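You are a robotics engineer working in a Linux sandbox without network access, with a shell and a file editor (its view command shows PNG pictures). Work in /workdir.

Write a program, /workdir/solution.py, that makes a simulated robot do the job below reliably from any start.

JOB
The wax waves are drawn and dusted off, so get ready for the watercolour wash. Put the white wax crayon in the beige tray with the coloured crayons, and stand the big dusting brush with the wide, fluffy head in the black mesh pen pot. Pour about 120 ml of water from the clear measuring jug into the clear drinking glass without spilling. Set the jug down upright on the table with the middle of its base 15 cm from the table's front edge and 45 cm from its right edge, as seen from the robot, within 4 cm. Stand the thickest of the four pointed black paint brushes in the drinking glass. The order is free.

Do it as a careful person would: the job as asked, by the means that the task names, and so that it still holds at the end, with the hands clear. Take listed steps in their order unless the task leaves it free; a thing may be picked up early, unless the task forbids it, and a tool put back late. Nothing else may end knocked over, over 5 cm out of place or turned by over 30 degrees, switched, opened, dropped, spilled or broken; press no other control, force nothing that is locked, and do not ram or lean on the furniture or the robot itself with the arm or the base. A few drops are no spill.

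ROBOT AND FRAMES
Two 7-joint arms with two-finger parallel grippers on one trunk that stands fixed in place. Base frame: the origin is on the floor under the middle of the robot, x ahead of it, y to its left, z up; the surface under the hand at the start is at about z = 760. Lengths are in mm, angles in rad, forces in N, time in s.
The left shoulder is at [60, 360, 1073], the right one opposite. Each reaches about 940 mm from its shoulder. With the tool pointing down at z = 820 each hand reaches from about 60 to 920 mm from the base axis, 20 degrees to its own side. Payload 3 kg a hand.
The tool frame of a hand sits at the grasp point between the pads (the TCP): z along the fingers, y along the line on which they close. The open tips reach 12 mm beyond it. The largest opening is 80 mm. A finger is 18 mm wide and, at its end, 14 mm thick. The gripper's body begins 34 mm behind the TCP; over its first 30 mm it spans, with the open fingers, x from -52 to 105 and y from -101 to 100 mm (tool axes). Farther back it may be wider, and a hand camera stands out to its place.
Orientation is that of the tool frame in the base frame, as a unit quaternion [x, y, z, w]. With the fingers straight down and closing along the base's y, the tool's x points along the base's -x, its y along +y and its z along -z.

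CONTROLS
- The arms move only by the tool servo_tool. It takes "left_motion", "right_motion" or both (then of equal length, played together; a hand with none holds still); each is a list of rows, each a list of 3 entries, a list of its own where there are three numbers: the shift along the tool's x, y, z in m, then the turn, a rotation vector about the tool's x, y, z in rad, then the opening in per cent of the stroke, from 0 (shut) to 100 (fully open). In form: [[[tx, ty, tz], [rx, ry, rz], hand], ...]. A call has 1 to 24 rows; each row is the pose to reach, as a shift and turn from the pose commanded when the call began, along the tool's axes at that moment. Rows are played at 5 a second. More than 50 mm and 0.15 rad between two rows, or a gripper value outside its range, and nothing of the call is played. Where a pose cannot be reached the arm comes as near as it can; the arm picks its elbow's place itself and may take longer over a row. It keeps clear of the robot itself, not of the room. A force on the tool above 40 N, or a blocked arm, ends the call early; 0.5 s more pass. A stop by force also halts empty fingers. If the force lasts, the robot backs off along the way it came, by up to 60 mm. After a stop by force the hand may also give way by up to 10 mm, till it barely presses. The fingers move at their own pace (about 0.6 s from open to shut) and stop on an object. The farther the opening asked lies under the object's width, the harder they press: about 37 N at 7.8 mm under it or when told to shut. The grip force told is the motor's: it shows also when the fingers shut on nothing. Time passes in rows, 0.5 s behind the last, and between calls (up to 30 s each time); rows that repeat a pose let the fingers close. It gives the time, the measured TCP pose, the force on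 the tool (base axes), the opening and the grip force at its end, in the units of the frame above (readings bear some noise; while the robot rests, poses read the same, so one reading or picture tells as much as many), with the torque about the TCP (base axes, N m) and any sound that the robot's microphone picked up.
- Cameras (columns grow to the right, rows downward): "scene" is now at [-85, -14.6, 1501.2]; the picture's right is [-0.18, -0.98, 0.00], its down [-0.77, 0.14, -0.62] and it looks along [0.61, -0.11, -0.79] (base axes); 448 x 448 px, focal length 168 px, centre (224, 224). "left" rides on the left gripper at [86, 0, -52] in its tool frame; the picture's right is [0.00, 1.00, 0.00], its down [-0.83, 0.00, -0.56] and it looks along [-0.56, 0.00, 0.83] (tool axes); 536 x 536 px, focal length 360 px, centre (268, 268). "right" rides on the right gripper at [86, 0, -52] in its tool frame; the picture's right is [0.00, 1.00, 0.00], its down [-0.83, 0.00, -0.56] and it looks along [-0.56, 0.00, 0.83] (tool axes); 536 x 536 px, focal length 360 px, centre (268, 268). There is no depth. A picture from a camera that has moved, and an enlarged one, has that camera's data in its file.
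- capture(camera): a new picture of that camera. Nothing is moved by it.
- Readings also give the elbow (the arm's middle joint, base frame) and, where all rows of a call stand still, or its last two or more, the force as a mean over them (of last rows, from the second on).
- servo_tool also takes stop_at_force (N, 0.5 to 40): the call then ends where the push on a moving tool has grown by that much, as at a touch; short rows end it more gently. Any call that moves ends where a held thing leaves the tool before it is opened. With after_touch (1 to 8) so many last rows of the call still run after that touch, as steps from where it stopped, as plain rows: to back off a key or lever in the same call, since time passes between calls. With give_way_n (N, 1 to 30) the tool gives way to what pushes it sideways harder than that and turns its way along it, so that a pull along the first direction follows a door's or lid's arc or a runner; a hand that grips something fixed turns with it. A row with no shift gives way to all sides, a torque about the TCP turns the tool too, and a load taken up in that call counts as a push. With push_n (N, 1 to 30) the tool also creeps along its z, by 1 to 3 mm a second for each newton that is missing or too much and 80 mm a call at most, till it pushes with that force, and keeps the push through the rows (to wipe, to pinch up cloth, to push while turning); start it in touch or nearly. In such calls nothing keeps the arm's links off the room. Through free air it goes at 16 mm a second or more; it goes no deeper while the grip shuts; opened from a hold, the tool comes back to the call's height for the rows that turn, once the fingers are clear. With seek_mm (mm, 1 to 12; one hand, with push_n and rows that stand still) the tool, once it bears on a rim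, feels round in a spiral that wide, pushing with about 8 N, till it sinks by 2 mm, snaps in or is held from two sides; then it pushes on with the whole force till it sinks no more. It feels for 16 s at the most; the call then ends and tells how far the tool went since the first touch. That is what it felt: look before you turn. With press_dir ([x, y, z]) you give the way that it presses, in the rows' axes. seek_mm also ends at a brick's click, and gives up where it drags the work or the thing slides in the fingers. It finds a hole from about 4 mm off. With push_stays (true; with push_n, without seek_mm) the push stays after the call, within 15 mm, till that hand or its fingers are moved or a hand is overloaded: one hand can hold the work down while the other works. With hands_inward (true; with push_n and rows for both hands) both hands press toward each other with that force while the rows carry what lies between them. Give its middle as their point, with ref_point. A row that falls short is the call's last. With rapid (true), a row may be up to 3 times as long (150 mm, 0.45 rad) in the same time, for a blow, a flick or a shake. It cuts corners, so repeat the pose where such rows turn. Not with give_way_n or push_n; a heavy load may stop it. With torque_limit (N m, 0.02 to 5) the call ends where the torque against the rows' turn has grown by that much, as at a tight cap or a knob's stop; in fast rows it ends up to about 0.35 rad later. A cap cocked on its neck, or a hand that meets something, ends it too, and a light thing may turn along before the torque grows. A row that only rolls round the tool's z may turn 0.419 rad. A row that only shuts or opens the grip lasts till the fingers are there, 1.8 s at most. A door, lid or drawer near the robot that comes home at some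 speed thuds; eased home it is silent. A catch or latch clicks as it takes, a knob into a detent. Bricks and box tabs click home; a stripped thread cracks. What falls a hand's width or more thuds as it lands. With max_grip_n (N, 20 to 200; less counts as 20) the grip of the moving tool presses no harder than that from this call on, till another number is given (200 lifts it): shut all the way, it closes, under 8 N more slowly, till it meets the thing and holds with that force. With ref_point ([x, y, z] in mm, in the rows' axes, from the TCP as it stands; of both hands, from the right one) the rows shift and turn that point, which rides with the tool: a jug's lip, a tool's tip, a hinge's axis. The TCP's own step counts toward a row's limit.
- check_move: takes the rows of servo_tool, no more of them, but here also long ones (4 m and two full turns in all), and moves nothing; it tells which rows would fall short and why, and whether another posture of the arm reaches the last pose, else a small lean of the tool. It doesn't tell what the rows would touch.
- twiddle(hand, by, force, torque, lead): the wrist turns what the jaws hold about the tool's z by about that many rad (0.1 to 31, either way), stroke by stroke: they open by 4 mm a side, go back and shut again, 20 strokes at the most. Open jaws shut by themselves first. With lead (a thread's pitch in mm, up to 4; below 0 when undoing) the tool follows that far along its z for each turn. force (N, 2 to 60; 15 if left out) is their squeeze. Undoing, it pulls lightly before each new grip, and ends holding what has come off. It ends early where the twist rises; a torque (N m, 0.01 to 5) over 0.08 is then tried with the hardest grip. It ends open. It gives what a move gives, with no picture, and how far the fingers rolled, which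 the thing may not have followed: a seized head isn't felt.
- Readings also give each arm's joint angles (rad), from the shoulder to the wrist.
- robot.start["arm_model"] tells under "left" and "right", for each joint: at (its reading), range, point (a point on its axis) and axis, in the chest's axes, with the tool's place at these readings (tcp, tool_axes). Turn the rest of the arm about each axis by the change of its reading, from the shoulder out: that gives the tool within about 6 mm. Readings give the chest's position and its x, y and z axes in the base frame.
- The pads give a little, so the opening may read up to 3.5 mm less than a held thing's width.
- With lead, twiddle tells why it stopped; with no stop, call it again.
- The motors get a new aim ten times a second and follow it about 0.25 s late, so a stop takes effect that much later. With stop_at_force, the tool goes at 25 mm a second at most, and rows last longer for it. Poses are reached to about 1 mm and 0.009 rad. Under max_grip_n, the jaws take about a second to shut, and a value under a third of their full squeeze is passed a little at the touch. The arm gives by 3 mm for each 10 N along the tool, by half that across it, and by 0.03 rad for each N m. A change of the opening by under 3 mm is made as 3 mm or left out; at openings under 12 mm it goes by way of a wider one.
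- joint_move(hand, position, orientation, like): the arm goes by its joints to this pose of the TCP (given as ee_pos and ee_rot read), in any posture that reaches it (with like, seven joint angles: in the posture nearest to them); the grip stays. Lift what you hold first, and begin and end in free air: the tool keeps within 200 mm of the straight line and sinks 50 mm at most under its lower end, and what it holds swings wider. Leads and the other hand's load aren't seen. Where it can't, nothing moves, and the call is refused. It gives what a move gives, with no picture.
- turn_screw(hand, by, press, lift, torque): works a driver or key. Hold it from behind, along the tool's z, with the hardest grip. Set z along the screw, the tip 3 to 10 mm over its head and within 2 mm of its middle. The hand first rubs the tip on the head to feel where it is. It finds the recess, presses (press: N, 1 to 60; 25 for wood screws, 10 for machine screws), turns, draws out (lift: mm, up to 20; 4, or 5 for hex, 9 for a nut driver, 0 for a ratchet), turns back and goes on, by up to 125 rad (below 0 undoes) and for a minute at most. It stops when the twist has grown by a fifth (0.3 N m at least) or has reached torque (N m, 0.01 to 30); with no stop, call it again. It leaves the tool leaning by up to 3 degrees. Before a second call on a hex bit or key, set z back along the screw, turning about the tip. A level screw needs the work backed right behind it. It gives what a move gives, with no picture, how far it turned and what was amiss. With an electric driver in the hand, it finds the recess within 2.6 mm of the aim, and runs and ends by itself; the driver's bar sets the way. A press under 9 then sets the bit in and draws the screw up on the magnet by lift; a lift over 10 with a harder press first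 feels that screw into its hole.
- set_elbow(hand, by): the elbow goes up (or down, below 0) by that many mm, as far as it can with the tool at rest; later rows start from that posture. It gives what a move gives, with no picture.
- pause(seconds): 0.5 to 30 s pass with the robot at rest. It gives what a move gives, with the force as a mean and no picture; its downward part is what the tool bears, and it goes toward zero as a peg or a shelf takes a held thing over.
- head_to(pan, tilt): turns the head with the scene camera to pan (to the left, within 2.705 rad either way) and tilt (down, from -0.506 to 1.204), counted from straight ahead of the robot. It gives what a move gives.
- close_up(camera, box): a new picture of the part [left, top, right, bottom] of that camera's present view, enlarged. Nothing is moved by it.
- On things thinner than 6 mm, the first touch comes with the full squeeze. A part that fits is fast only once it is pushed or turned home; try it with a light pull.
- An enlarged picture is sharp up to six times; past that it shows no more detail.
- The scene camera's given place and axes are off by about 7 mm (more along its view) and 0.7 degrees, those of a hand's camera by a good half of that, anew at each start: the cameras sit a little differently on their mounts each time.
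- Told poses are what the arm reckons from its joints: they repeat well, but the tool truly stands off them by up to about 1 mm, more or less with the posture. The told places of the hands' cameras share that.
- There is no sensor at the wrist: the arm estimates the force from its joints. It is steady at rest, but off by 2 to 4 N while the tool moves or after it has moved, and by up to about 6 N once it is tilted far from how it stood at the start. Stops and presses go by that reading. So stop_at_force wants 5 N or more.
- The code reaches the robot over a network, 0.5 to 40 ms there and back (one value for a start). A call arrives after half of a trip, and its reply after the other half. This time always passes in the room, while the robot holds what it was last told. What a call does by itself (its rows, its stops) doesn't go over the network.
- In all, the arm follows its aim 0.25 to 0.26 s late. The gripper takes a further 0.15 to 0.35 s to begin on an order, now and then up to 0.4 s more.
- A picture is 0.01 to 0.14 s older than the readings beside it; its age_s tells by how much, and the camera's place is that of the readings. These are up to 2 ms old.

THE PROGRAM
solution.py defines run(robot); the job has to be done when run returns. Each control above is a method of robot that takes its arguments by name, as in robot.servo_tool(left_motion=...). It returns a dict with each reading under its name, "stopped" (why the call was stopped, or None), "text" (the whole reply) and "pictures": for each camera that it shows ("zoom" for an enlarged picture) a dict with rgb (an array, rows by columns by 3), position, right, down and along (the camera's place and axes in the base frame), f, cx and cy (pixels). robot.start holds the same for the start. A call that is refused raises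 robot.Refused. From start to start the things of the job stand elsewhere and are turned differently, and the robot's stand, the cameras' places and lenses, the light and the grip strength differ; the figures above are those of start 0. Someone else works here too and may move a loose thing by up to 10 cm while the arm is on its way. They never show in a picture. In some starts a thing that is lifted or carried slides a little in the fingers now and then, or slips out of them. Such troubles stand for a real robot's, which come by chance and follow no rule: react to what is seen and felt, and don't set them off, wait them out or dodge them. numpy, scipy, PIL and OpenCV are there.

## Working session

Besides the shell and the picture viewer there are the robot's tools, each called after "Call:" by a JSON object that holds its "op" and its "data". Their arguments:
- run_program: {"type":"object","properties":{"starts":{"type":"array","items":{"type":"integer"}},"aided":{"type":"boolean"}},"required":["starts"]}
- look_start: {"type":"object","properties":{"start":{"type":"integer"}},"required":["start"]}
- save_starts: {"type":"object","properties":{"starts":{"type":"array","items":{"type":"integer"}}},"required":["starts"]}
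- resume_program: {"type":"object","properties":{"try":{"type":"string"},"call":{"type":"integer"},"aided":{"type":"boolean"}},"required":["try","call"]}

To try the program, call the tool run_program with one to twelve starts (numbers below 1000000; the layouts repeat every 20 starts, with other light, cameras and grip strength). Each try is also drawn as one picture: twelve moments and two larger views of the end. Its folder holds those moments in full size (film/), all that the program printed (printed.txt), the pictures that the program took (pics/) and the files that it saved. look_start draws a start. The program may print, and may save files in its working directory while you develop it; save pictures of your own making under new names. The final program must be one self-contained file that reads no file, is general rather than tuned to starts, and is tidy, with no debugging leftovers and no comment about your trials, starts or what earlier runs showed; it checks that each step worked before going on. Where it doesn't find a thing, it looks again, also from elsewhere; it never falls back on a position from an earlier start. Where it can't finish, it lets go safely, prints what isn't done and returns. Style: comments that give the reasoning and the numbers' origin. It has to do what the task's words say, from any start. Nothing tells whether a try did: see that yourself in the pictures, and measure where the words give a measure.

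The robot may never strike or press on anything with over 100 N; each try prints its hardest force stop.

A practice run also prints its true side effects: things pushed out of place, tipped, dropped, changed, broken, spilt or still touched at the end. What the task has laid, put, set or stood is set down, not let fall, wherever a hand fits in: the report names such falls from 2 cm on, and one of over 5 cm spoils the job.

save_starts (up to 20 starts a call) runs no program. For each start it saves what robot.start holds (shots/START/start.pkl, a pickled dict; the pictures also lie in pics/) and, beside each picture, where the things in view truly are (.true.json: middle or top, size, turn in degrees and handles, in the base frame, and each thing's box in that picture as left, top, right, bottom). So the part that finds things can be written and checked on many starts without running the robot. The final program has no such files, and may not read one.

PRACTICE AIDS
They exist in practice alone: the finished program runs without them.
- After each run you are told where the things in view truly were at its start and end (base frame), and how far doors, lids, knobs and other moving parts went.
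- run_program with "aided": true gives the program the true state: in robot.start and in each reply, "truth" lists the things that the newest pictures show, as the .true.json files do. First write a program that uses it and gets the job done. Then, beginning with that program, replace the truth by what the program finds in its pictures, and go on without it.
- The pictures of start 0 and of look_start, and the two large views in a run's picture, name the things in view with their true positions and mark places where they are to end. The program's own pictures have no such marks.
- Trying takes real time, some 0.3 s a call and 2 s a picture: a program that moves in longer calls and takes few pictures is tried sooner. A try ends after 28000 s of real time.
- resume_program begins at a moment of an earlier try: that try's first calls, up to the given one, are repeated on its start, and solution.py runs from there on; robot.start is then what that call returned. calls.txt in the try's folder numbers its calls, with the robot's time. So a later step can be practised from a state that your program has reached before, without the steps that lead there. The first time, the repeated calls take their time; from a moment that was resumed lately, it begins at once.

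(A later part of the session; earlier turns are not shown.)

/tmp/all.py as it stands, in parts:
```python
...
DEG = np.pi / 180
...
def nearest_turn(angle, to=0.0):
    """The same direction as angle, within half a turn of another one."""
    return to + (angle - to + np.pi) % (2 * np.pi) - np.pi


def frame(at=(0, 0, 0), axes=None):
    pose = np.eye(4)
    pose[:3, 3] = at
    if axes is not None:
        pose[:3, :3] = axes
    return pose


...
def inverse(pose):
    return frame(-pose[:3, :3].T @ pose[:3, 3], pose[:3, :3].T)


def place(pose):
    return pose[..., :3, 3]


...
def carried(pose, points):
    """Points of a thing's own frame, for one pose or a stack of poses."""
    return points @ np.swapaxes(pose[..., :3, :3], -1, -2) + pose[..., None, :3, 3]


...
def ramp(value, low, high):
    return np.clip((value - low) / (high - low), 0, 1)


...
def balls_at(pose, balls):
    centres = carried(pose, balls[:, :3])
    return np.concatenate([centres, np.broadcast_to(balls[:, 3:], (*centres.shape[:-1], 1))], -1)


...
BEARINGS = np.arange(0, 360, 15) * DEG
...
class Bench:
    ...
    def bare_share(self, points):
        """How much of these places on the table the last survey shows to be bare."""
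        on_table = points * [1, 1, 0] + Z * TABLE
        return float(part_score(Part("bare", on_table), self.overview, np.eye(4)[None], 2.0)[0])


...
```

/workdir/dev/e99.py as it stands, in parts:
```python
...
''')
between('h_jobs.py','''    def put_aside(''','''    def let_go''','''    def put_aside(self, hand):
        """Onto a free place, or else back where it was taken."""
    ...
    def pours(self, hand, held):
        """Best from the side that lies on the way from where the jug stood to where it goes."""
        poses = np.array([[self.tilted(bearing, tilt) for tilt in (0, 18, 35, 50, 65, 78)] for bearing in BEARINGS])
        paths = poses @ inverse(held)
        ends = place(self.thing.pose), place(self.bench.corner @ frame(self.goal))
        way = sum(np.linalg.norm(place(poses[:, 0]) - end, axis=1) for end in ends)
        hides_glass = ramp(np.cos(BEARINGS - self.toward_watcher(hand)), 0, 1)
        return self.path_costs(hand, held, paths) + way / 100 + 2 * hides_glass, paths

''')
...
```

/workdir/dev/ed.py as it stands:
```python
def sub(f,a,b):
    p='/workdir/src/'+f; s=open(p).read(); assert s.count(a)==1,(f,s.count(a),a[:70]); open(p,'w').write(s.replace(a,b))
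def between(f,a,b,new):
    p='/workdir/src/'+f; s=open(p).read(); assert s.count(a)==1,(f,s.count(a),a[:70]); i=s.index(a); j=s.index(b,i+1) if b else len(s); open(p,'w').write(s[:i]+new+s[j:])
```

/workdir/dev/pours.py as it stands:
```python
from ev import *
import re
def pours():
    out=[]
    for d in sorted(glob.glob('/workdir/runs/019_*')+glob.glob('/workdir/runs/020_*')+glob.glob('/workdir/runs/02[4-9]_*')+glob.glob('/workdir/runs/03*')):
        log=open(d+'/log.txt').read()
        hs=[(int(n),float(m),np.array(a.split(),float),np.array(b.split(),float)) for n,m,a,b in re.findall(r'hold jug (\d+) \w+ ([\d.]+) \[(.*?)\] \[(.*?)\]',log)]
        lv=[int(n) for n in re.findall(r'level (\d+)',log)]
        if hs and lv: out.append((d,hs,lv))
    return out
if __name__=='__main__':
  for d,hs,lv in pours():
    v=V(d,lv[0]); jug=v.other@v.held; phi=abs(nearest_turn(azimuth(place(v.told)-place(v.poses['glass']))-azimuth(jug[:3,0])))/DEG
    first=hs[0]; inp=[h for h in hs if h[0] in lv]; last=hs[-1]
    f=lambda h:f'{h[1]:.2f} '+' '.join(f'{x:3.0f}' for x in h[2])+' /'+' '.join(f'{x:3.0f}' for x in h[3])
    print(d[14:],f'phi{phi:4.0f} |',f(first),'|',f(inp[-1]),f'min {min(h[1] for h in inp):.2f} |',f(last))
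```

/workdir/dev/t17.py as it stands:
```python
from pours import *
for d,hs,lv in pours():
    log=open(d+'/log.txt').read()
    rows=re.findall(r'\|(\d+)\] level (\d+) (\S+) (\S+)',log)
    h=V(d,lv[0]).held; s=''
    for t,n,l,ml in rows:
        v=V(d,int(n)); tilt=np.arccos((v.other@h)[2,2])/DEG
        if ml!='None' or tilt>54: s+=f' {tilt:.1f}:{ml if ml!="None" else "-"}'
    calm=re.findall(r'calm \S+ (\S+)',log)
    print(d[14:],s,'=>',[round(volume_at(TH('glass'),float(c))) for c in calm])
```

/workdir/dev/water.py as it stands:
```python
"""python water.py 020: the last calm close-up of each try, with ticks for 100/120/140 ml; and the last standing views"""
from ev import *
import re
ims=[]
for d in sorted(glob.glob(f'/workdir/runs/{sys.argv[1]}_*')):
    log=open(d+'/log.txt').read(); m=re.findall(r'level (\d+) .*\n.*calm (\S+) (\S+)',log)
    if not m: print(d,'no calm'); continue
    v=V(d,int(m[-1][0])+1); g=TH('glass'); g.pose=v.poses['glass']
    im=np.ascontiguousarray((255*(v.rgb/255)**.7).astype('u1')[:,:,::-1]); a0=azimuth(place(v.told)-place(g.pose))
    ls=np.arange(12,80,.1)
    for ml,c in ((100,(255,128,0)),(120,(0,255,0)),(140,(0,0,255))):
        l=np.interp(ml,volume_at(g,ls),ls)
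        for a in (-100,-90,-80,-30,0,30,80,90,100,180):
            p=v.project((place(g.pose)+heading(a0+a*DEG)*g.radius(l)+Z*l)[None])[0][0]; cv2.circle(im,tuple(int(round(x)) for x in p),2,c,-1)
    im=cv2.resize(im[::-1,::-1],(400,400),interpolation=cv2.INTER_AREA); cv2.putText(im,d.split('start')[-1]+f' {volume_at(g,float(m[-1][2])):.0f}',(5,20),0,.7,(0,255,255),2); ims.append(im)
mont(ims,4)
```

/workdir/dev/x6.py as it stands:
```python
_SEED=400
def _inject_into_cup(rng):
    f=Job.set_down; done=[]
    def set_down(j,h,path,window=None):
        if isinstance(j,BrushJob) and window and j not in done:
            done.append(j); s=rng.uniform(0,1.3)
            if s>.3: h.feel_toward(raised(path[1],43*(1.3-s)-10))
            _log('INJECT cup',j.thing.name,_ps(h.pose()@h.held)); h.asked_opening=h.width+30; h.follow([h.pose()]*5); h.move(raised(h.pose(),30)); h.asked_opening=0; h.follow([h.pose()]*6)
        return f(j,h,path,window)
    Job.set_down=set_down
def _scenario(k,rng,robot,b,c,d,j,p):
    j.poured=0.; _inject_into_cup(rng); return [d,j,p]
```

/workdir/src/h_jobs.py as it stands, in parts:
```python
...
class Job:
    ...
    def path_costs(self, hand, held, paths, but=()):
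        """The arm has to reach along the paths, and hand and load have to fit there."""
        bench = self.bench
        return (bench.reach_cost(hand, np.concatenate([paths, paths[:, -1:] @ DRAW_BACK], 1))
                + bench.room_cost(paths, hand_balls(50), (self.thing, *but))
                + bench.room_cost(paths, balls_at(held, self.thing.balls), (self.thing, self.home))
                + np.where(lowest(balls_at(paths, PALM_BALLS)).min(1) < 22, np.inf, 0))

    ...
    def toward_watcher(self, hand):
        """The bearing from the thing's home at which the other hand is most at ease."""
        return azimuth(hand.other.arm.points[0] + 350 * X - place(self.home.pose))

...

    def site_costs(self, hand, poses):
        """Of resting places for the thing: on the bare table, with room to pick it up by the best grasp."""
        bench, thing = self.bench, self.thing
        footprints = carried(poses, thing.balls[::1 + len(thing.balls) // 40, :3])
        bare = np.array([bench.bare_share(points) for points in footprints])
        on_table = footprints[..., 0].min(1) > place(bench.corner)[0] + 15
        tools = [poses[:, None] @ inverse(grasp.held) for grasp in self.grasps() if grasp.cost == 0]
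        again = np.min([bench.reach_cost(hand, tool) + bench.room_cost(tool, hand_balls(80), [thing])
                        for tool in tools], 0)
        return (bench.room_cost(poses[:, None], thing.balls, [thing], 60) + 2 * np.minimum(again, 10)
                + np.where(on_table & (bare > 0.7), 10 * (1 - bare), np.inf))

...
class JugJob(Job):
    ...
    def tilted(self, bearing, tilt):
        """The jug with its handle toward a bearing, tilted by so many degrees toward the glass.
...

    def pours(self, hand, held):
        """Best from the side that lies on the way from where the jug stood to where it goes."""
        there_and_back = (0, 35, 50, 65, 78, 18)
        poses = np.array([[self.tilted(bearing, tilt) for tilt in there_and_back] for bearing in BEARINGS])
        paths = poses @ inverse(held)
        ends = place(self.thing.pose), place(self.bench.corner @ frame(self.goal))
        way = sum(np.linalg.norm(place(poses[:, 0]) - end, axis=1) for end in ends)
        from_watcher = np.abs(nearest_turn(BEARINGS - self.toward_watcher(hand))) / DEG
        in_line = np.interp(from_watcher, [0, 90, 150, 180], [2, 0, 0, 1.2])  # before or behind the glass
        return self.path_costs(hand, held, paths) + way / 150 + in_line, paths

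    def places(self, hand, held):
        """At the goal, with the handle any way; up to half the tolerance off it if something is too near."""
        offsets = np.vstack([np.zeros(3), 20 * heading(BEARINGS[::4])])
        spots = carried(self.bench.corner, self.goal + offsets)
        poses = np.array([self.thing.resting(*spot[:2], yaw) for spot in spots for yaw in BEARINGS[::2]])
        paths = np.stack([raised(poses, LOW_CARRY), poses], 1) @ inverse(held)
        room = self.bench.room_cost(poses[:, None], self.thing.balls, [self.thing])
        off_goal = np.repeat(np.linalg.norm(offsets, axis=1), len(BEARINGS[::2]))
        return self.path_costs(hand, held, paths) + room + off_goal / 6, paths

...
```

```bash
cd /workdir/dev; python - <<'EOF'
from ed import *
sub('h_jobs.py','''        from_watcher = np.abs(nearest_turn(BEARINGS - self.toward_watcher(hand))) / DEG
        in_line = np.interp(from_watcher, [0, 90, 150, 180], [2, 0, 0, 1.2])  # before or behind the glass
        return self.path_costs(hand, held, paths) + way / 150 + in_line, paths''','''        hides_glass = ramp(np.cos(BEARINGS - self.toward_watcher(hand)), 0, 1)
        frontward = 1 - np.cos(BEARINGS)  # there are the table's edge, and little room for the other hand to watch
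        return self.path_costs(hand, held, paths) + way / 150 + 2 * hides_glass + 2.5 * frontward, paths''')
EOF
(python t31.py 0 20 0 > /tmp/a.txt &  (python t31.py 0 20 2; python t31.py 0 20 3; python t31.py 0 20 4) > /tmp/b.txt; wait); cat /tmp/a.txt; echo; grep -v -E "reach0.. H30 .* c[01]\.. \| H3?0" /tmp/b.txt; ./mk.sh x3.py x6.py
```

```text
0 r dir-85 A-60 reach0.0 H30 cam115 d336 z252 c0.3 | H30[0.2, 1.7] 1s
1 r dir-93 A-60 reach1.8 H30 cam99 d322 z300 c1.5 | H30[0.4, 1.7] 1s
2 r dir-57 A-45 reach0.1 H30 cam115 d336 z252 c0.6 | H30[0.2, 1.7] 1s
3 r dir-108 A-60 reach0.0 H30 cam115 d336 z252 c0.3 | H30[0.4, 1.8] 1s
4 r dir-31 A-30 reach0.3 H30 cam99 d345 z252 c0.3 | H30[0.5, 2.0] 1s
5 r dir-104 A-75 reach0.0 H30 cam131 d329 z252 c0.6 | H30[0.3, 1.7] 1s
6 r dir-96 A-60 reach0.0 H30 cam115 d336 z252 c0.3 | H30[0.4, 1.7] 1s
7 r dir-99 A-75 reach0.0 H30 cam131 d393 z279 c0.9 | H30[0.6, 1.8] 1s
8 r dir-99 A-75 reach0.0 H30 cam115 d336 z252 c0.4 | H30[0.5, 1.8] 1s
9 r dir-77 A-60 reach0.1 H30 cam115 d336 z252 c0.3 | H30[0.4, 1.7] 1s
10 r dir-93 A-60 reach0.2 H30 cam115 d336 z252 c0.3 | H30[0.5, 1.8] 1s
11 r dir-68 A-60 reach0.0 H30 cam115 d336 z252 c0.3 | H30[0.1, 1.8] 1s
12 r dir-83 A-60 reach0.0 H30 cam115 d336 z252 c0.3 | H30[0.1, 1.7] 1s
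13 r dir-112 A-60 reach0.0 H30 cam115 d336 z252 c0.3 | H30[0.4, 1.7] 1s
14 r dir-35 A-60 reach0.0 H30 cam99 d345 z252 c0.4 | H30[0.3, 1.8] 1s
15 r dir-77 A-60 reach0.1 H30 cam115 d336 z252 c0.3 | H30[0.5, 1.8] 1s
16 r dir-72 A-60 reach0.0 H30 cam115 d336 z252 c0.3 | H30[0.2, 1.7] 1s
17 r dir-104 A-75 reach0.0 H30 cam115 d336 z252 c0.4 | H30[0.3, 1.7] 1s
18 r dir-105 A-60 reach0.0 H30 cam115 d336 z252 c0.3 | H30[0.2, 1.8] 1s
19 r dir-101 A-60 reach0.0 H30 cam115 d336 z252 c0.3 | H30[0.2, 1.8] 1s

1 r dir-82 A-90 reach1.0 H30 cam131 d366 z335 c1.5 | H30[0.5, 1.8] 1s
1 r dir-100 A-45 reach0.7 H30 cam115 d336 z252 c2.5 | H30[0.3, 1.7] 1s
17 r dir-115 A-90 reach0.0 H30 cam147 d387 z279 c2.2 | H30[0.3, 1.8] 1s
17 r dir-116 A-90 reach0.0 H30 cam147 d387 z279 c2.2 | H30[0.3, 1.8] 1s
2053 solution.py
```

```bash
cd /workdir/dev; python - <<'EOF'
from ed import *
between('h_jobs.py','''    def pours(self''','''    def places(''','''    def pours(self, hand, held):
        """Best over the bare table, and from the side that lies between where the jug stood and where it goes."""
        there_and_back = (0, 35, 50, 65, 78, 18)
        poses = np.array([[self.tilted(bearing, tilt) for tilt in there_and_back] for bearing in BEARINGS])
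        paths, upright = poses @ inverse(held), poses[:, 0]
        way = sum(np.linalg.norm(place(upright) - place(end), axis=1)
                  for end in (self.thing.pose, self.bench.corner @ frame(self.goal)))
        hides_glass = ramp(np.cos(BEARINGS - self.toward_watcher(hand)), 0, 1)
        frontward = 1 - np.cos(BEARINGS)  # there the table ends, and the other hand has little room to watch
        return (self.path_costs(hand, held, paths) + 3 * (1 - self.bare_under(upright))
                + way / 150 + 2 * hides_glass + 2.5 * frontward), paths

''')
sub('h_jobs.py','''        footprints = carried(poses, thing.balls[::1 + len(thing.balls) // 40, :3])
        bare = np.array([bench.bare_share(points) for points in footprints])
        on_table = footprints[..., 0].min(1) > place(bench.corner)[0] + 15
''','''        bare = self.bare_under(poses)
        on_table = balls_at(poses, thing.balls)[..., 0].min(1) > place(bench.corner)[0] + 15
''')
sub('h_jobs.py','''    def site_costs(''','''    def bare_under(self, poses):
        """How much of the table is bare under the thing, at each of these poses."""
        outline = self.thing.balls[::1 + len(self.thing.balls) // 40, :3]
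        return np.array([self.bench.bare_share(points) for points in carried(poses, outline)])

    def site_costs(''')
EOF
python t31.py 0 2 0; awk 'length>120 {print FILENAME": "FNR": "$0}' ../src/*.py; ./mk.sh x3.py x6.py
```

```text
0 r dir-85 A-60 reach0.0 H30 cam115 d336 z252 c0.3 | H30[0.2, 1.7] 1s
1 r dir-93 A-60 reach1.8 H30 cam99 d322 z300 c1.5 | H30[0.4, 1.7] 1s
2058 solution.py
```

Call:
{"op": "run_program", "data": {"starts": [1,3,7,12,13,17,19], "aided": true}}

```text
start 1: the program ran to its end; ended at 465 s after 238 calls; force stops 0; side effects: none; picture: runs/029_start1/film.png
truly, at the start (base frame, mm): white wax crayon middle [736.0, 105.0, 768.0], turned 93.0 degrees; crayon tray top [394.0, 397.0, 762.0], turned -124.0 degrees; soft dusting brush middle [313.0, -13.0, 770.0], turned 112.0 degrees; pen pot top [540.0, 340.0, 764.0], turned -90.0 degrees; measuring jug middle [383.0, -194.0, 832.0], turned 5.0 degrees; brush glass middle [388.0, 224.0, 806.0], turned 85.0 degrees; front of the craft table top [405.0, 50.0, 760.0], turned -90.0 degrees; thick paint brush middle [535.0, 38.0, 766.0], turned -74.0 degrees; pen pot middle [540.0, 340.0, 809.0], turned -90.0 degrees; crayon tray middle [394.0, 397.0, 769.0], turned -124.0 degrees; green wax crayon middle [404.0, 412.0, 766.0], turned -34.0 degrees; blue wax crayon middle [410.0, 421.0, 766.0], turned -33.0 degrees; red wax crayon middle [417.0, 431.0, 766.0], turned -34.0 degrees; orange wax crayon middle [423.0, 441.0, 766.0], turned -33.0 degrees; yellow wax crayon middle [430.0, 450.0, 766.0], turned -34.0 degrees; fine paint brush middle [672.0, 274.0, 763.0], turned 4.0 degrees
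truly, at the end (base frame, mm): white wax crayon middle [736.0, 105.0, 768.0], turned 93.0 degrees; crayon tray top [394.0, 397.0, 762.0], turned -124.0 degrees; soft dusting brush middle [555.0, 352.0, 850.0], turned 45.0 degrees; pen pot top [541.0, 337.0, 764.0], turned -87.0 degrees; measuring jug middle [430.0, -262.0, 832.0], turned -57.0 degrees; brush glass middle [388.0, 224.0, 806.0], turned 85.0 degrees; front of the craft table top [405.0, 50.0, 760.0], turned -90.0 degrees; thick paint brush middle [352.0, 233.0, 862.0], turned -8.0 degrees; brush glass top [388.0, 224.0, 772.0], turned 85.0 degrees; yellow wax crayon middle [430.0, 450.0, 766.0], turned -34.0 degrees; orange wax crayon middle [423.0, 441.0, 766.0], turned -33.0 degrees; red wax crayon middle [417.0, 431.0, 766.0], turned -34.0 degrees; blue wax crayon middle [410.0, 421.0, 766.0], turned -33.0 degrees; green wax crayon middle [404.0, 412.0, 766.0], turned -34.0 degrees; crayon tray middle [394.0, 397.0, 769.0], turned -124.0 degrees; pen pot middle [541.0, 337.0, 809.0], turned -87.0 degrees
truly, parts that move: mixing flap turns from 0 (shut) to 180 (open) degrees: 180 at the start, 180 to 180 on the way, 180 at the end; heat tool switch slides from 0 (shut) to 12 (open) mm: 0 at the start, 0 to 0 on the way, 0 at the end
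Trouble: the dusting brush slipped out of the fingers.
The glass holds about 132 ml.
The jug stands 150 mm from the front edge and 451 mm from the right one.
Trouble: the thick paint brush slipped out of the fingers.
undone []

start 3: the program ran to its end; ended at 484 s after 248 calls; force stops 0; side effects: none; picture: runs/029_start3/film.png
truly, at the start (base frame, mm): white wax crayon middle [736.0, 5.0, 768.0], turned 93.0 degrees; crayon tray top [344.0, 272.0, 762.0], turned -69.0 degrees; soft dusting brush middle [347.0, -41.0, 770.0], turned 68.0 degrees; measuring jug middle [394.0, -295.0, 832.0], turned 72.0 degrees; brush glass middle [477.0, -46.0, 806.0], turned 32.0 degrees; front of the craft table top [405.0, -50.0, 760.0], turned -90.0 degrees; thick paint brush middle [562.0, -9.0, 766.0], turned -86.0 degrees; mixing flap middle [618.0, -221.0, 771.0], turned to 180.0 degrees (shut 0.0, open 180.0); pen pot middle [528.0, 253.0, 809.0], turned -165.0 degrees; fine paint brush middle [672.0, 174.0, 763.0], turned 4.0 degrees; thin paint brush middle [692.0, 165.0, 764.0], turned 7.0 degrees; medium paint brush middle [701.0, 184.0, 765.0], turned 0.0 degrees; narrow brush towel middle [711.0, 178.0, 760.0], its own corners [[596.0, 216.0, 760.0], [598.0, 136.0, 760.0], [827.0, 141.0, 762.0], [825.0, 220.0, 761.0]], 100% lying open; pink paint pan middle [661.0, -245.0, 766.0], turned -101.0 degrees; dark indigo paint pan middle [658.0, -261.0, 766.0], turned -101.0 degrees; orange pan of yellow paint middle [665.0, -222.0, 766.0], turned -101.0 degrees
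truly, at the end (base frame, mm): white wax crayon middle [736.0, 5.0, 768.0], turned 93.0 degrees; crayon tray top [344.0, 272.0, 762.0], turned -69.0 degrees; soft dusting brush middle [508.0, 258.0, 849.0], turned 165.0 degrees; pen pot top [528.0, 254.0, 764.0], turned -165.0 degrees; measuring jug middle [429.0, -357.0, 832.0], turned -63.0 degrees; brush glass middle [477.0, -46.0, 806.0], turned 32.0 degrees; front of the craft table top [405.0, -50.0, 760.0], turned -90.0 degrees; thick paint brush middle [443.0, -34.0, 861.0], turned -19.0 degrees; roll of paper tape middle [595.0, -560.0, 766.0], turned -90.0 degrees
truly, parts that move: mixing flap turns from 0 (shut) to 180 (open) degrees: 180 at the start, 180 to 180 on the way, 180 at the end; pan clip slides from 0 (shut) to 1 (open) mm: -0.1 at the start, -0.1 to -0.1 on the way, -0.1 at the end
Trouble: the dusting brush slipped out of the fingers.
The glass holds about 119 ml.
The jug stands 150 mm from the front edge and 452 mm from the right one.
Trouble: the thick paint brush slipped out of the fingers.
undone []

start 7: the program ran to its end; ended at 510 s after 266 calls; force stops 0; side effects: none; picture: runs/029_start7/film.png
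truly, at the start (base frame, mm): white wax crayon middle [736.0, 155.0, 768.0], turned 93.0 degrees; crayon tray top [468.0, 276.0, 762.0], turned -99.0 degrees; soft dusting brush middle [297.0, 120.0, 770.0], turned -84.0 degrees; pen pot top [529.0, 434.0, 764.0], turned 86.0 degrees; measuring jug middle [384.0, -183.0, 832.0], turned 170.0 degrees; brush glass middle [443.0, 85.0, 806.0], turned -166.0 degrees; front of the craft table top [405.0, 100.0, 760.0], turned -90.0 degrees; thick paint brush middle [569.0, 70.0, 766.0], turned -105.0 degrees; pen pot middle [529.0, 434.0, 809.0], turned 86.0 degrees; yellow wax crayon middle [478.0, 339.0, 766.0], turned -9.0 degrees; orange wax crayon middle [476.0, 328.0, 766.0], turned -8.0 degrees; red wax crayon middle [474.0, 316.0, 766.0], turned -9.0 degrees; blue wax crayon middle [473.0, 305.0, 766.0], turned -8.0 degrees; fine paint brush middle [672.0, 323.0, 763.0], turned 4.0 degrees; green wax crayon middle [471.0, 294.0, 766.0], turned -9.0 degrees; medium paint brush middle [701.0, 334.0, 765.0], turned 0.0 degrees
truly, at the end (base frame, mm): white wax crayon middle [736.0, 155.0, 768.0], turned 93.0 degrees; crayon tray top [468.0, 276.0, 762.0], turned -99.0 degrees; soft dusting brush middle [510.0, 438.0, 850.0], turned 162.0 degrees; pen pot top [530.0, 433.0, 764.0], turned 86.0 degrees; measuring jug middle [421.0, -212.0, 832.0], turned -95.0 degrees; brush glass middle [432.0, 59.0, 806.0], turned -178.0 degrees; front of the craft table top [405.0, 100.0, 760.0], turned -90.0 degrees; thick paint brush middle [396.0, 58.0, 861.0], turned 2.0 degrees; brush glass top [432.0, 59.0, 772.0], turned -178.0 degrees; pen pot middle [530.0, 433.0, 809.0], turned 86.0 degrees; yellow wax crayon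 middle [478.0, 339.0, 766.0], turned -9.0 degrees
truly, parts that move: mixing flap turns from 0 (shut) to 180 (open) degrees: 180 at the start, 180 to 180 on the way, 180 at the end; heat tool switch slides from 0 (shut) to 12 (open) mm: 0 at the start, 0 to 0 on the way, 0 at the end; pan clip slides from 0 (shut) to 1 (open) mm: -0.1 at the start, -0.1 to -0.1 on the way, -0.1 at the end
Trouble: the dusting brush slipped out of the fingers.
Trouble: the dusting brush slipped out of the fingers.
The glass holds about 130 ml.
The jug stands 152 mm from the front edge and 449 mm from the right one.
Trouble: the thick paint brush slipped out of the fingers.
undone []

start 12: the program ran to its end; ended at 480 s after 245 calls; force stops 0; side effects: none; picture: runs/029_start12/film.png
truly, at the start (base frame, mm): white wax crayon middle [786.0, 205.0, 768.0], turned 93.0 degrees; crayon tray top [471.0, 340.0, 762.0], turned 99.0 degrees; soft dusting brush middle [349.0, 228.0, 770.0], turned 82.0 degrees; pen pot top [590.0, 440.0, 764.0], turned -90.0 degrees; measuring jug middle [478.0, -57.0, 832.0], turned 64.0 degrees; brush glass middle [449.0, 116.0, 806.0], turned -101.0 degrees; front of the craft table top [455.0, 150.0, 760.0], turned -90.0 degrees; thick paint brush middle [628.0, 209.0, 766.0], turned -85.0 degrees; brush glass top [449.0, 116.0, 772.0], turned -101.0 degrees; mixing flap middle [668.0, -21.0, 771.0], turned to 180.0 degrees (shut 0.0, open 180.0); pen pot middle [590.0, 440.0, 809.0], turned -90.0 degrees; dark indigo paint pan middle [708.0, -61.0, 766.0], turned -101.0 degrees; pink paint pan middle [711.0, -45.0, 766.0], turned -101.0 degrees; brown paint pan middle [705.0, -77.0, 766.0], turned -101.0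 degrees; orange pan of yellow paint middle [715.0, -22.0, 766.0], turned -101.0 degrees; dark violet paint pan middle [719.0, -4.0, 766.0], turned -101.0 degrees
truly, at the end (base frame, mm): white wax crayon middle [786.0, 205.0, 768.0], turned 93.0 degrees; crayon tray top [471.0, 340.0, 762.0], turned 99.0 degrees; soft dusting brush middle [573.0, 451.0, 849.0], turned 148.0 degrees; pen pot top [590.0, 440.0, 764.0], turned -90.0 degrees; measuring jug middle [479.0, -161.0, 832.0], turned -56.0 degrees; brush glass middle [449.0, 116.0, 806.0], turned -101.0 degrees; front of the craft table top [455.0, 150.0, 760.0], turned -90.0 degrees; thick paint brush middle [415.0, 129.0, 862.0], turned -21.0 degrees; brush glass top [449.0, 116.0, 772.0], turned -101.0 degrees; pen pot middle [590.0, 440.0, 809.0], turned -90.0 degrees; crayon tray middle [471.0, 340.0, 769.0], turned 99.0 degrees
truly, parts that move: mixing flap turns from 0 (shut) to 180 (open) degrees: 180 at the start, 180 to 180 on the way, 180 at the end
Trouble: the dusting brush slipped out of the fingers.
The glass holds about 125 ml.
The jug stands 152 mm from the front edge and 449 mm from the right one.
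Trouble: the thick paint brush slipped out of the fingers.
undone []

start 13: the program ran to its end; ended at 482 s after 251 calls; force stops 0; side effects: none; picture: runs/029_start13/film.png
truly, at the start (base frame, mm): white wax crayon middle [736.0, 105.0, 768.0], turned 93.0 degrees; crayon tray top [466.0, 173.0, 762.0], turned -73.0 degrees; soft dusting brush middle [301.0, 0.0, 770.0], turned -92.0 degrees; pen pot top [529.0, 367.0, 764.0], turned -15.0 degrees; measuring jug middle [368.0, -256.0, 832.0], turned 30.0 degrees; brush glass middle [445.0, -42.0, 806.0], turned -22.0 degrees; front of the craft table top [405.0, 50.0, 760.0], turned -90.0 degrees; thick paint brush middle [581.0, 114.0, 766.0], turned -89.0 degrees; pen pot middle [529.0, 367.0, 809.0], turned -15.0 degrees; yellow wax crayon middle [448.0, 234.0, 766.0], turned 17.0 degrees; orange wax crayon middle [451.0, 223.0, 766.0], turned 18.0 degrees; red wax crayon middle [454.0, 212.0, 766.0], turned 17.0 degrees; blue wax crayon middle [458.0, 201.0, 766.0], turned 18.0 degrees; green wax crayon middle [461.0, 190.0, 766.0], turned 17.0 degrees; crayon tray middle [466.0, 173.0, 769.0], turned -73.0 degrees; fine paint brush middle [672.0, 273.0, 763.0], turned 4.0 degrees
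truly, at the end (base frame, mm): white wax crayon middle [736.0, 105.0, 768.0], turned 93.0 degrees; crayon tray top [466.0, 173.0, 762.0], turned -73.0 degrees; soft dusting brush middle [509.0, 367.0, 849.0], turned 177.0 degrees; pen pot top [530.0, 367.0, 764.0], turned -14.0 degrees; measuring jug middle [430.0, -259.0, 832.0], turned -56.0 degrees; brush glass middle [445.0, -42.0, 806.0], turned -21.0 degrees; front of the craft table top [405.0, 50.0, 760.0], turned -90.0 degrees; thick paint brush middle [411.0, -29.0, 862.0], turned -19.0 degrees; brush glass top [445.0, -42.0, 772.0], turned -21.0 degrees; pen pot middle [530.0, 367.0, 809.0], turned -14.0 degrees; roll of paper tape middle [595.0, -460.0, 766.0], turned -90.0 degrees
truly, parts that move: mixing flap turns from 0 (shut) to 180 (open) degrees: 180 at the start, 180 to 180 on the way, 180 at the end; watercolour tin lid turns from 0 (shut) to 180 (open) degrees: 180 at the start, 180 to 180 on the way, 180 at the end
Trouble: the dusting brush slipped out of the fingers.
The glass holds about 130 ml.
The jug stands 153 mm from the front edge and 450 mm from the right one.
Trouble: the thick paint brush slipped out of the fingers.
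undone []

start 17: the program ran to its end; ended at 532 s after 280 calls; force stops 0; side effects: none; picture: runs/029_start17/film.png
truly, at the start (base frame, mm): white wax crayon middle [786.0, 5.0, 768.0], turned 93.0 degrees; crayon tray top [452.0, 254.0, 762.0], turned 2.0 degrees; soft dusting brush middle [380.0, 30.0, 770.0], turned -90.0 degrees; pen pot top [589.0, 326.0, 764.0], turned 83.0 degrees; measuring jug middle [429.0, -416.0, 832.0], turned 177.0 degrees; brush glass middle [525.0, -96.0, 806.0], turned 101.0 degrees; front of the craft table top [455.0, -50.0, 760.0], turned -90.0 degrees; thick paint brush middle [588.0, 108.0, 766.0], turned -88.0 degrees; brush glass top [525.0, -96.0, 772.0], turned 101.0 degrees; green wax crayon middle [434.0, 253.0, 766.0], turned 92.0 degrees; crayon tray middle [452.0, 254.0, 769.0], turned 2.0 degrees; pen pot middle [589.0, 326.0, 809.0], turned 83.0 degrees; blue wax crayon middle [423.0, 253.0, 766.0], turned 94.0 degrees; red wax crayon middle [411.0, 252.0, 766.0], turned 92.0 degrees; orange wax crayon middle [400.0, 252.0, 766.0], turned 94.0 degrees; yellow wax crayon middle [388.0, 251.0, 766.0], turned 92.0 degrees
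truly, at the end (base frame, mm): white wax crayon middle [786.0, 5.0, 768.0], turned 93.0 degrees; crayon tray top [452.0, 254.0, 762.0], turned 2.0 degrees; soft dusting brush middle [569.0, 329.0, 849.0], turned 167.0 degrees; pen pot top [589.0, 326.0, 764.0], turned 83.0 degrees; measuring jug middle [480.0, -357.0, 832.0], turned -55.0 degrees; brush glass middle [525.0, -96.0, 806.0], turned 101.0 degrees; front of the craft table top [455.0, -50.0, 760.0], turned -90.0 degrees; thick paint brush middle [488.0, -92.0, 861.0], turned -4.0 degrees; brush glass top [525.0, -96.0, 772.0], turned 101.0 degrees
truly, parts that move: mixing flap turns from 0 (shut) to 180 (open) degrees: 180 at the start, 180 to 180 on the way, 180 at the end; watercolour tin lid turns from 0 (shut) to 180 (open) degrees: 180 at the start, 180 to 180 on the way, 180 at the end; heat tool switch slides from 0 (shut) to 12 (open) mm: 0 at the start, 0 to 0 on the way, 0 at the end; pan clip slides from 0 (shut) to 1 (open) mm: -0.1 at the start, -0.1 to -0.1 on the way, -0.1 at the end
Trouble: the dusting brush slipped out of the fingers.
The glass holds about 127 ml.
The jug stands 153 mm from the front edge and 449 mm from the right one.
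Trouble: the thick paint brush slipped out of the fingers.
undone []

start 19: the program ran to its end; ended at 465 s after 244 calls; force stops 0; side effects: none; picture: runs/029_start19/film.png
truly, at the start (base frame, mm): white wax crayon middle [786.0, 105.0, 768.0], turned 93.0 degrees; crayon tray top [496.0, 224.0, 762.0], turned -65.0 degrees; soft dusting brush middle [356.0, 186.0, 770.0], turned -84.0 degrees; pen pot top [578.0, 380.0, 764.0], turned 104.0 degrees; measuring jug middle [410.0, -315.0, 832.0], turned -61.0 degrees; brush glass middle [472.0, 51.0, 806.0], turned -135.0 degrees; front of the craft table top [455.0, 50.0, 760.0], turned -90.0 degrees; thick paint brush middle [641.0, 19.0, 766.0], turned 91.0 degrees; green wax crayon middle [488.0, 240.0, 766.0], turned 25.0 degrees; blue wax crayon middle [484.0, 251.0, 766.0], turned 26.0 degrees; red wax crayon middle [479.0, 261.0, 766.0], turned 25.0 degrees; orange wax crayon middle [474.0, 272.0, 766.0], turned 26.0 degrees; crayon tray middle [496.0, 224.0, 769.0], turned -65.0 degrees; yellow wax crayon middle [469.0, 282.0, 766.0], turned 25.0 degrees; pen pot middle [578.0, 380.0, 809.0], turned 104.0 degrees; mixing flap middle [668.0, -121.0, 771.0], turned to 180.0 degrees (shut 0.0, open 180.0)
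truly, at the end (base frame, mm): white wax crayon middle [786.0, 105.0, 768.0], turned 93.0 degrees; crayon tray top [496.0, 224.0, 762.0], turned -65.0 degrees; soft dusting brush middle [560.0, 391.0, 849.0], turned 150.0 degrees; pen pot top [578.0, 380.0, 764.0], turned 104.0 degrees; measuring jug middle [478.0, -258.0, 832.0], turned -59.0 degrees; brush glass middle [472.0, 51.0, 806.0], turned -134.0 degrees; front of the craft table top [455.0, 50.0, 760.0], turned -90.0 degrees; thick paint brush middle [435.0, 55.0, 862.0], turned -9.0 degrees; brush glass top [472.0, 51.0, 772.0], turned -134.0 degrees; pen pot middle [578.0, 380.0, 809.0], turned 104.0 degrees
truly, parts that move: mixing flap turns from 0 (shut) to 180 (open) degrees: 180 at the start, 168.9 to 180 on the way, 180 at the end; pan clip slides from 0 (shut) to 1 (open) mm: -0.1 at the start, -0.1 to -0.1 on the way, -0.1 at the end
Trouble: the dusting brush slipped out of the fingers.
The glass holds about 127 ml.
The jug stands 152 mm from the front edge and 450 mm from the right one.
Trouble: the thick paint brush slipped out of the fingers.
undone []
```

```bash
cd /workdir/runs; for d in 029_*; do echo $d $(grep -E "took|standing|route" $d/log.txt | awk '{ if ($2=="took") printf "T:%s ", $3; else if ($2=="route") printf "H%s ",$3; else {match($0,/(True|False) [0-9.]+/); printf "s%s ", substr($0,RSTART+4,RLENGTH-4)} }'); done; cd ../dev; python t17.py | tail -15; python water.py 029; sed -n '/took jug/,/spot jug/p' ../runs/029_start1/log.txt | cut -c1-150
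```

```text
029_start1 T:dusting s 0.85 s 0.7 T:dusting s 0.7 T:jug H30.0 H30.0 T:thick s 1.02 s 0.9 T:thick s 1.05
029_start12 T:dusting s 0.87 s 0.86 T:dusting s 0.75 T:jug H30.0 H0 H30.0 T:thick s 1.02 s 0.94 T:thick s 1.02
029_start13 T:dusting s 0.83 s 0.72 T:dusting s 0.55 T:jug H30.0 H30.0 T:thick s 0.96 s 0.93 T:thick s 1.05
029_start17 T:dusting s 0.85 s 0.75 T:dusting se 0.5 s 0.83 T:jug H30.0 H0 H30.0 T:thick s 0.99 s 0.9 T:thick s 1.03
029_start19 T:dusting s 0.98 s 0.79 T:dusting s 0.62 T:jug H30.0 H30.0 T:thick s 0.96 s 0.9 T:thick s 0.99
029_start3 T:dusting s 0.83 s 0.75 T:dusting s 0.6 T:jug H30.0 H30.0 T:thick s 0.99 s 0.95 T:thick s 1.05
029_start7 T:dusting s 0.99 s 0.83 T:dusting s 0.97 s 0.82 T:dusting s 0.72 T:jug H30.0 H30.0 T:thick s 1.0 s 0.97 T:thick s 1.05
028_start216  54.3:- 56.1:- 58.0:0 60.2:10 61.9:35 64.3:65 65.9:102 66.7:119 61.1:113 => [121]
028_start217  54.4:- 55.8:- 58.0:- 60.1:- 62.0:0 64.1:21 66.1:51 68.1:85 69.5:111 69.9:124 64.1:117 => [121]
028_start218  54.4:- 56.1:- 58.2:- 60.1:- 62.4:9 64.1:29 66.0:61 68.1:93 69.2:115 69.9:128 64.1:122 => [126]
028_start219  54.8:- 56.7:- 58.6:- 60.7:2 62.7:38 64.7:61 66.8:93 67.7:109 67.9:119 62.4:117 => [121]
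028_start220  55.3:- 57.6:- 59.7:- 61.7:- 63.5:- 65.6:3 67.3:31 69.7:60 71.7:87 72.6:102 73.5:107 74.0:119 68.1:115 => [121]
028_start221  55.5:- 57.4:- 59.2:- 61.4:17 63.4:47 65.2:80 67.0:111 67.6:121 61.6:119 => [122]
028_start222  54.4:- 56.7:- 58.4:- 60.6:- 62.6:5 64.5:24 66.5:61 68.4:83 69.7:104 70.4:115 70.8:121 65.1:121 => [125]
028_start223  54.6:- 56.6:- 58.6:- 60.5:- 62.4:0 64.3:21 66.5:52 68.3:83 69.7:107 70.3:119 64.7:113 => [120]
029_start1  54.8:- 57.1:- 59.1:- 60.8:0 62.8:26 65.1:58 66.7:94 67.8:115 68.3:143 62.4:143 => [132]
029_start12  55.9:- 57.8:- 59.9:- 61.7:- 63.8:0 65.7:28 67.6:56 69.7:81 71.1:93 72.1:117 66.2:119 => [125]
029_start13  55.6:- 57.5:- 59.3:- 61.5:10 63.4:26 65.2:60 67.4:98 68.1:111 68.8:128 62.9:124 => [130]
029_start17  55.0:- 56.7:- 58.7:- 60.9:- 62.9:- 65.0:2 66.8:24 68.6:56 71.0:87 71.9:102 72.9:113 73.3:115 67.5:124 => [127]
029_start19  55.4:- 57.5:- 59.6:- 61.5:- 63.5:- 65.4:0 67.3:19 69.6:51 71.3:72 73.2:94 74.0:106 74.3:115 74.9:130 69.2:122 => [127]
029_start3  54.3:- 56.3:- 58.3:- 60.0:- 62.1:- 64.1:0 66.3:28 68.2:58 70.0:91 71.3:106 71.8:119 65.7:115 => [119]
029_start7  55.5:- 57.4:- 59.4:- 61.4:- 63.6:0 65.4:35 67.5:65 69.5:94 70.3:115 70.9:141 64.9:141 => [130]
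[445|218] took jug right (446.4,-191.2,873.0 y-88 t0) at [ 79.  -0. 113.] width 48.3 40.6
[445|218] best right None None 0 (446.6,-191.5,887.9 y-88 t0) [ 0.2 -0.   0.2  2.7  0.   0.5 -1.2]
[453|223] route 30.0
[463|228] best right 20 (8.2, 0) 4 (529.6,-21.1,902.7 y-150 t0) [ 0.4  0.3  0.2  2.1 -0.1  0.7  0.2]
[476|235] best left 106 (0.9, 0) 26 (488.5,498.9,1043.9 y75 t34) [ 0.1 -0.  -0.6  2.2  0.4  1.4 -2.5]
[478|235] spot glass [21] True (388.3,226.4,760.0 y0 t0) same 0.56 other 0.23
[479|235] hold jug 21 True 0.68 [-0.8  0.  -0.3] [-0.7 -0.7  2.4] (489.8,48.2,788.1 y-60 t1)
[490|239] hold jug 22 True 0.57 [ 0.5  0.2 -0.8] [-0.9 -0.  -0.1] (480.7,65.1,800.7 y-60 t13)
[497|242] hold jug 23 True 0.58 [ 2.3  0.6 -0.5] [ 0.5 -1.7 -3. ] (469.5,81.6,817.0 y-60 t25)
[504|245] hold jug 24 True 0.71 [ 0.3  1.1 -0.5] [ 0.4 -2.   0.8] (455.2,109.3,829.2 y-60 t33)
[509|246] hold jug 25 True 0.73 [-0.   1.4 -0.6] [ 0.9 -2.6  1.3] (458.8,103.6,833.2 y-60 t38)
[514|248] hold jug 26 True 0.66 [-0.1  1.2 -0.6] [ 0.7 -2.3  1.2] (461.7,100.8,838.7 y-61 t43)
[514|248] level 26 None None
[522|250] hold jug 27 True 0.69 [-0.5  1.3 -0.6] [ 1.  -2.   2.4] (461.7,96.0,843.4 y-59 t47)
[522|250] level 27 None None
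[534|251] hold jug 28 True 0.67 [-0.1  1.1 -0.6] [ 0.5 -2.3  1.7] (467.3,92.2,851.9 y-60 t53)
[534|251] level 28 None None
[551|254] hold jug 29 True 0.64 [-0.3  1.  -0.5] [ 0.3 -2.   1.3] (466.1,94.3,855.6 y-60 t54)
[551|254] level 29 None None
[567|256] hold jug 30 True 0.66 [-0.4  0.8 -0.7] [ 0.6 -2.   1.8] (466.0,90.2,858.6 y-60 t57)
[567|256] level 30 None None
[585|259] hold jug 31 True 0.67 [-0.5  1.1 -0.7] [ 0.5 -1.8  2.2] (466.7,91.4,862.5 y-60 t59)
[585|259] level 31 None None
[614|261] hold jug 32 True 0.63 [-0.1  1.2 -0.8] [ 0.5 -2.1  1.8] (466.0,90.5,865.8 y-60 t61)
[614|261] level 32 7.5 0
[665|264] hold jug 33 True 0.63 [-0.3  1.1 -0. ] [ 1.7 -1.9  1.2] (467.2,91.4,870.0 y-62 t62)
[665|264] level 33 19.5 26
[723|266] hold jug 34 True 0.63 [-0.5  1.2 -0.6] [ 0.4 -1.7  1.2] (467.1,90.7,873.3 y-58 t65)
[723|266] level 34 28.5 58
[792|269] hold jug 35 True 0.65 [-0.3  1.3 -0.6] [ 0.6 -1.7  1.5] (465.3,89.8,876.9 y-59 t66)
[792|269] level 35 38.5 94
[851|271] hold jug 36 True 0.65 [-0.5  1.  -0.7] [ 0.4 -1.5  2.1] (466.6,91.0,878.3 y-60 t67)
[851|271] level 36 44.0 115
[909|273] hold jug 37 True 0.67 [-0.5  1.  -0.7] [ 0.9 -1.6  2.5] (467.2,90.8,879.8 y-60 t68)
[909|273] level 37 51.5 143
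[968|279] level 38 51.5 143
[972|279] calm 51.5 48.5
[1029|294] route 30.0
[1043|298] best right 10 (1.5, 0) 69 (460.3,-314.1,905.6 y-151 t1) [ 0.1 -0.1  0.   2.7 -0.   0.5 -0.4]
[1057|304] best left 18 (1.7, 0) 42 (225.8,-54.6,1098.4 y135 t26) [ 0.4 -0.7  0.8  2.6  0.6  0.7  0. ]
[1059|304] hold jug 40 True 0.65 [ 0.4 -0.5  0.1] [1.5 0.2 0.7] (423.1,-246.5,790.7 y-61 t1)
[1079|311] felt right 7.1 (461.5,-315.3,874.8 y-150 t0) [-0.6, -0.7, -1.2]
[1090|316] spot jug [41] True (421.3,-246.7,760.0 y-58 t0) same 0.58 other 0.34Traceback (most recent call last):
  File "/workdir/dev/water.py", line 12, in <module>
    l=np.interp(ml,volume_at(g,ls),ls)
                   ~~~~~~~~~^^^^^^
  File "/tmp/all.py", line 720, in volume_at
    if level is None or level < floor:
                        ^^^^^^^^^^^^^
ValueError: The truth value of an array with more than one element is ambiguous. Use a.any() or a.all()
```

View /tmp/m.png

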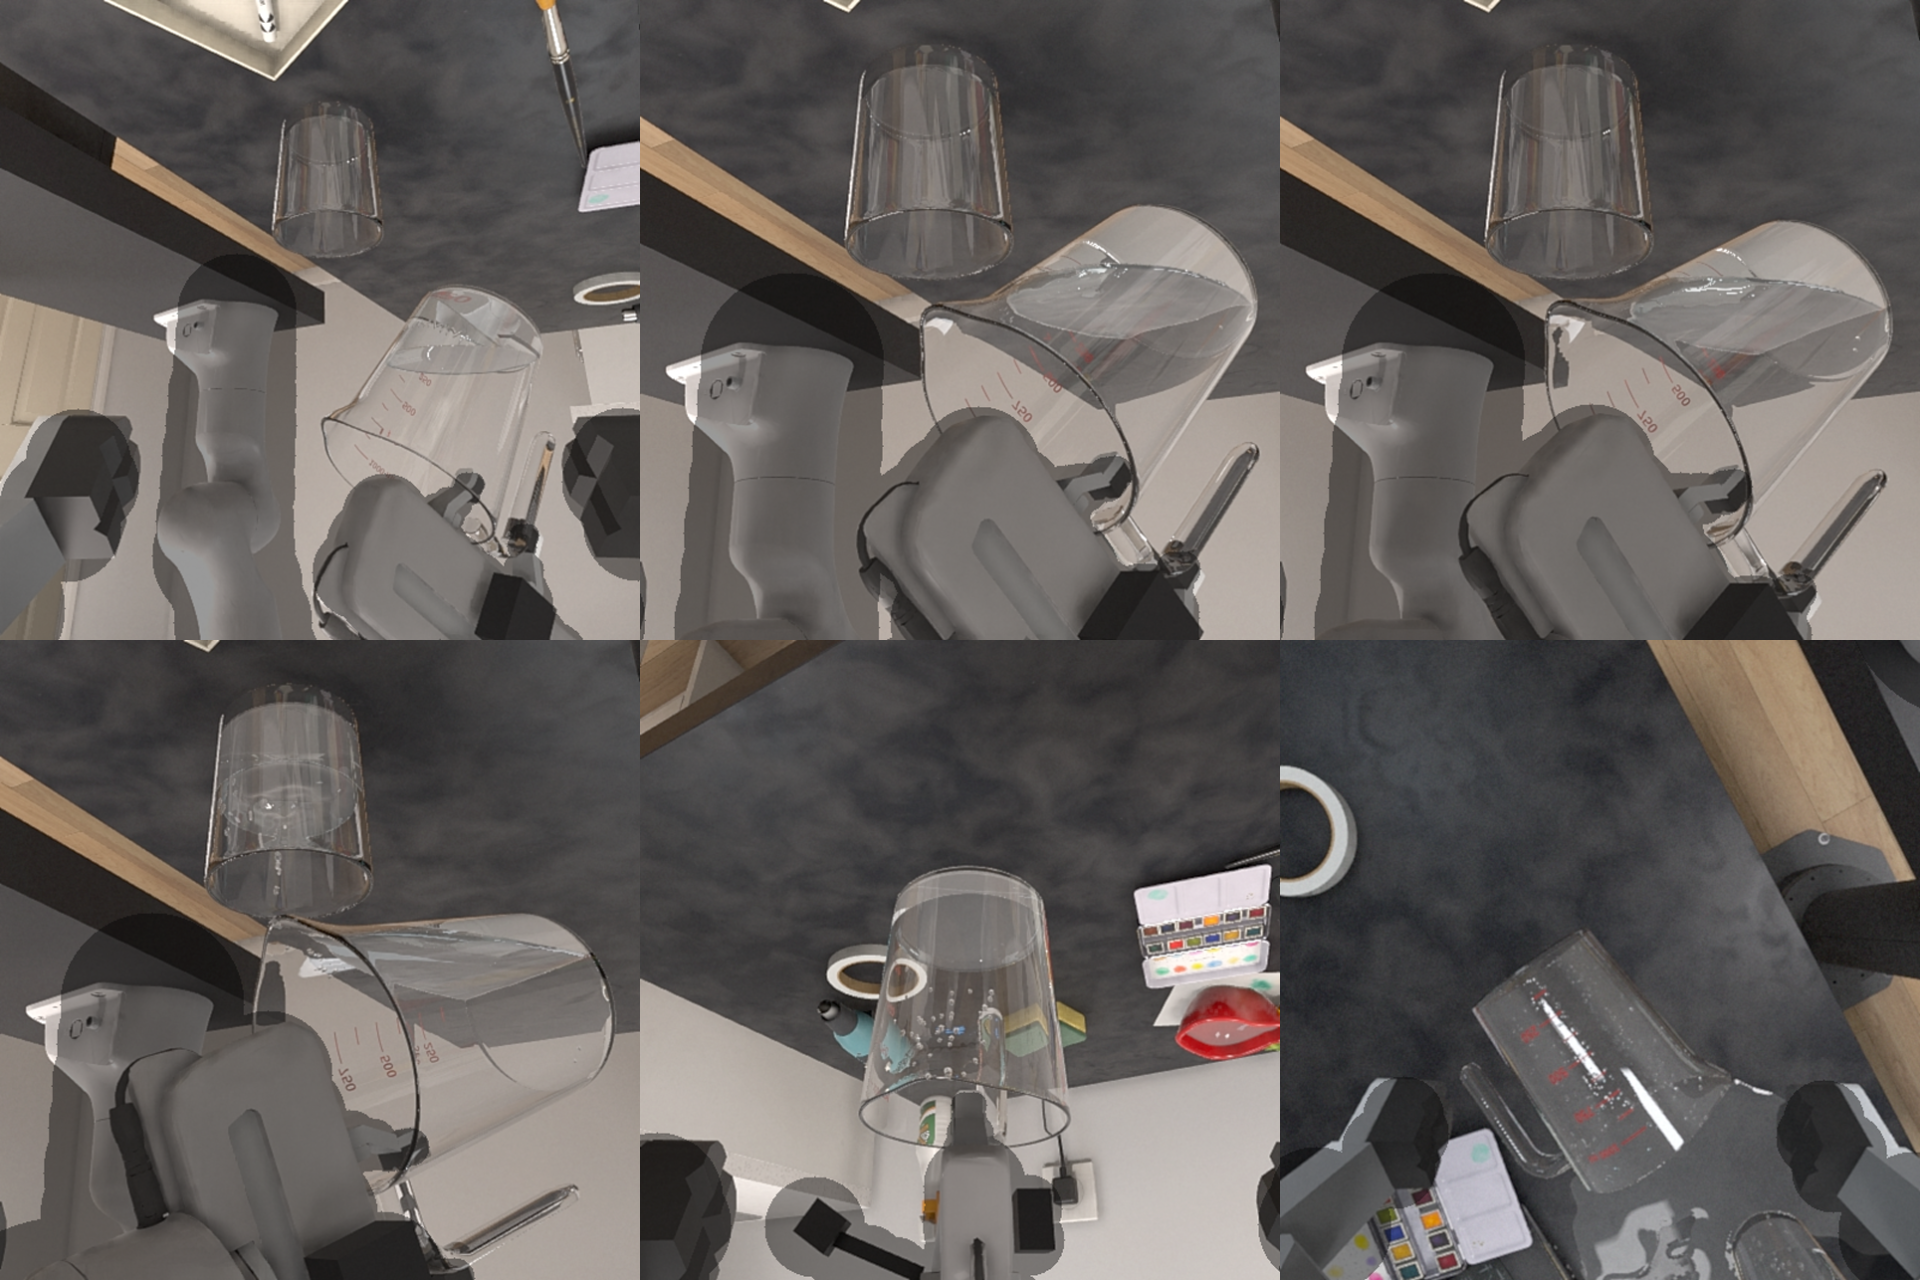

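```bash
cd /workdir/dev; sed -i 's/volume_at(g,ls)/[volume_at(g,x) for x in ls]/' water.py; cat water.py; python water.py 029
```

```text
"""python water.py 020: the last calm close-up of each try, with ticks for 100/120/140 ml; and the last standing views"""
from ev import *
import re
ims=[]
for d in sorted(glob.glob(f'/workdir/runs/{sys.argv[1]}_*')):
    log=open(d+'/log.txt').read(); m=re.findall(r'level (\d+) .*\n.*calm (\S+) (\S+)',log)
    if not m: print(d,'no calm'); continue
    v=V(d,int(m[-1][0])+1); g=TH('glass'); g.pose=v.poses['glass']
    im=np.ascontiguousarray((255*(v.rgb/255)**.7).astype('u1')[:,:,::-1]); a0=azimuth(place(v.told)-place(g.pose))
    ls=np.arange(12,80,.1)
    for ml,c in ((100,(255,128,0)),(120,(0,255,0)),(140,(0,0,255))):
        l=np.interp(ml,[volume_at(g,x) for x in ls],ls)
        for a in (-100,-90,-80,-30,0,30,80,90,100,180):
            p=v.project((place(g.pose)+heading(a0+a*DEG)*g.radius(l)+Z*l)[None])[0][0]; cv2.circle(im,tuple(int(round(x)) for x in p),2,c,-1)
    im=cv2.resize(im[::-1,::-1],(400,400),interpolation=cv2.INTER_AREA); cv2.putText(im,d.split('start')[-1]+f' {volume_at(g,float(m[-1][2])):.0f}',(5,20),0,.7,(0,255,255),2); ims.append(im)
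mont(ims,4)
```

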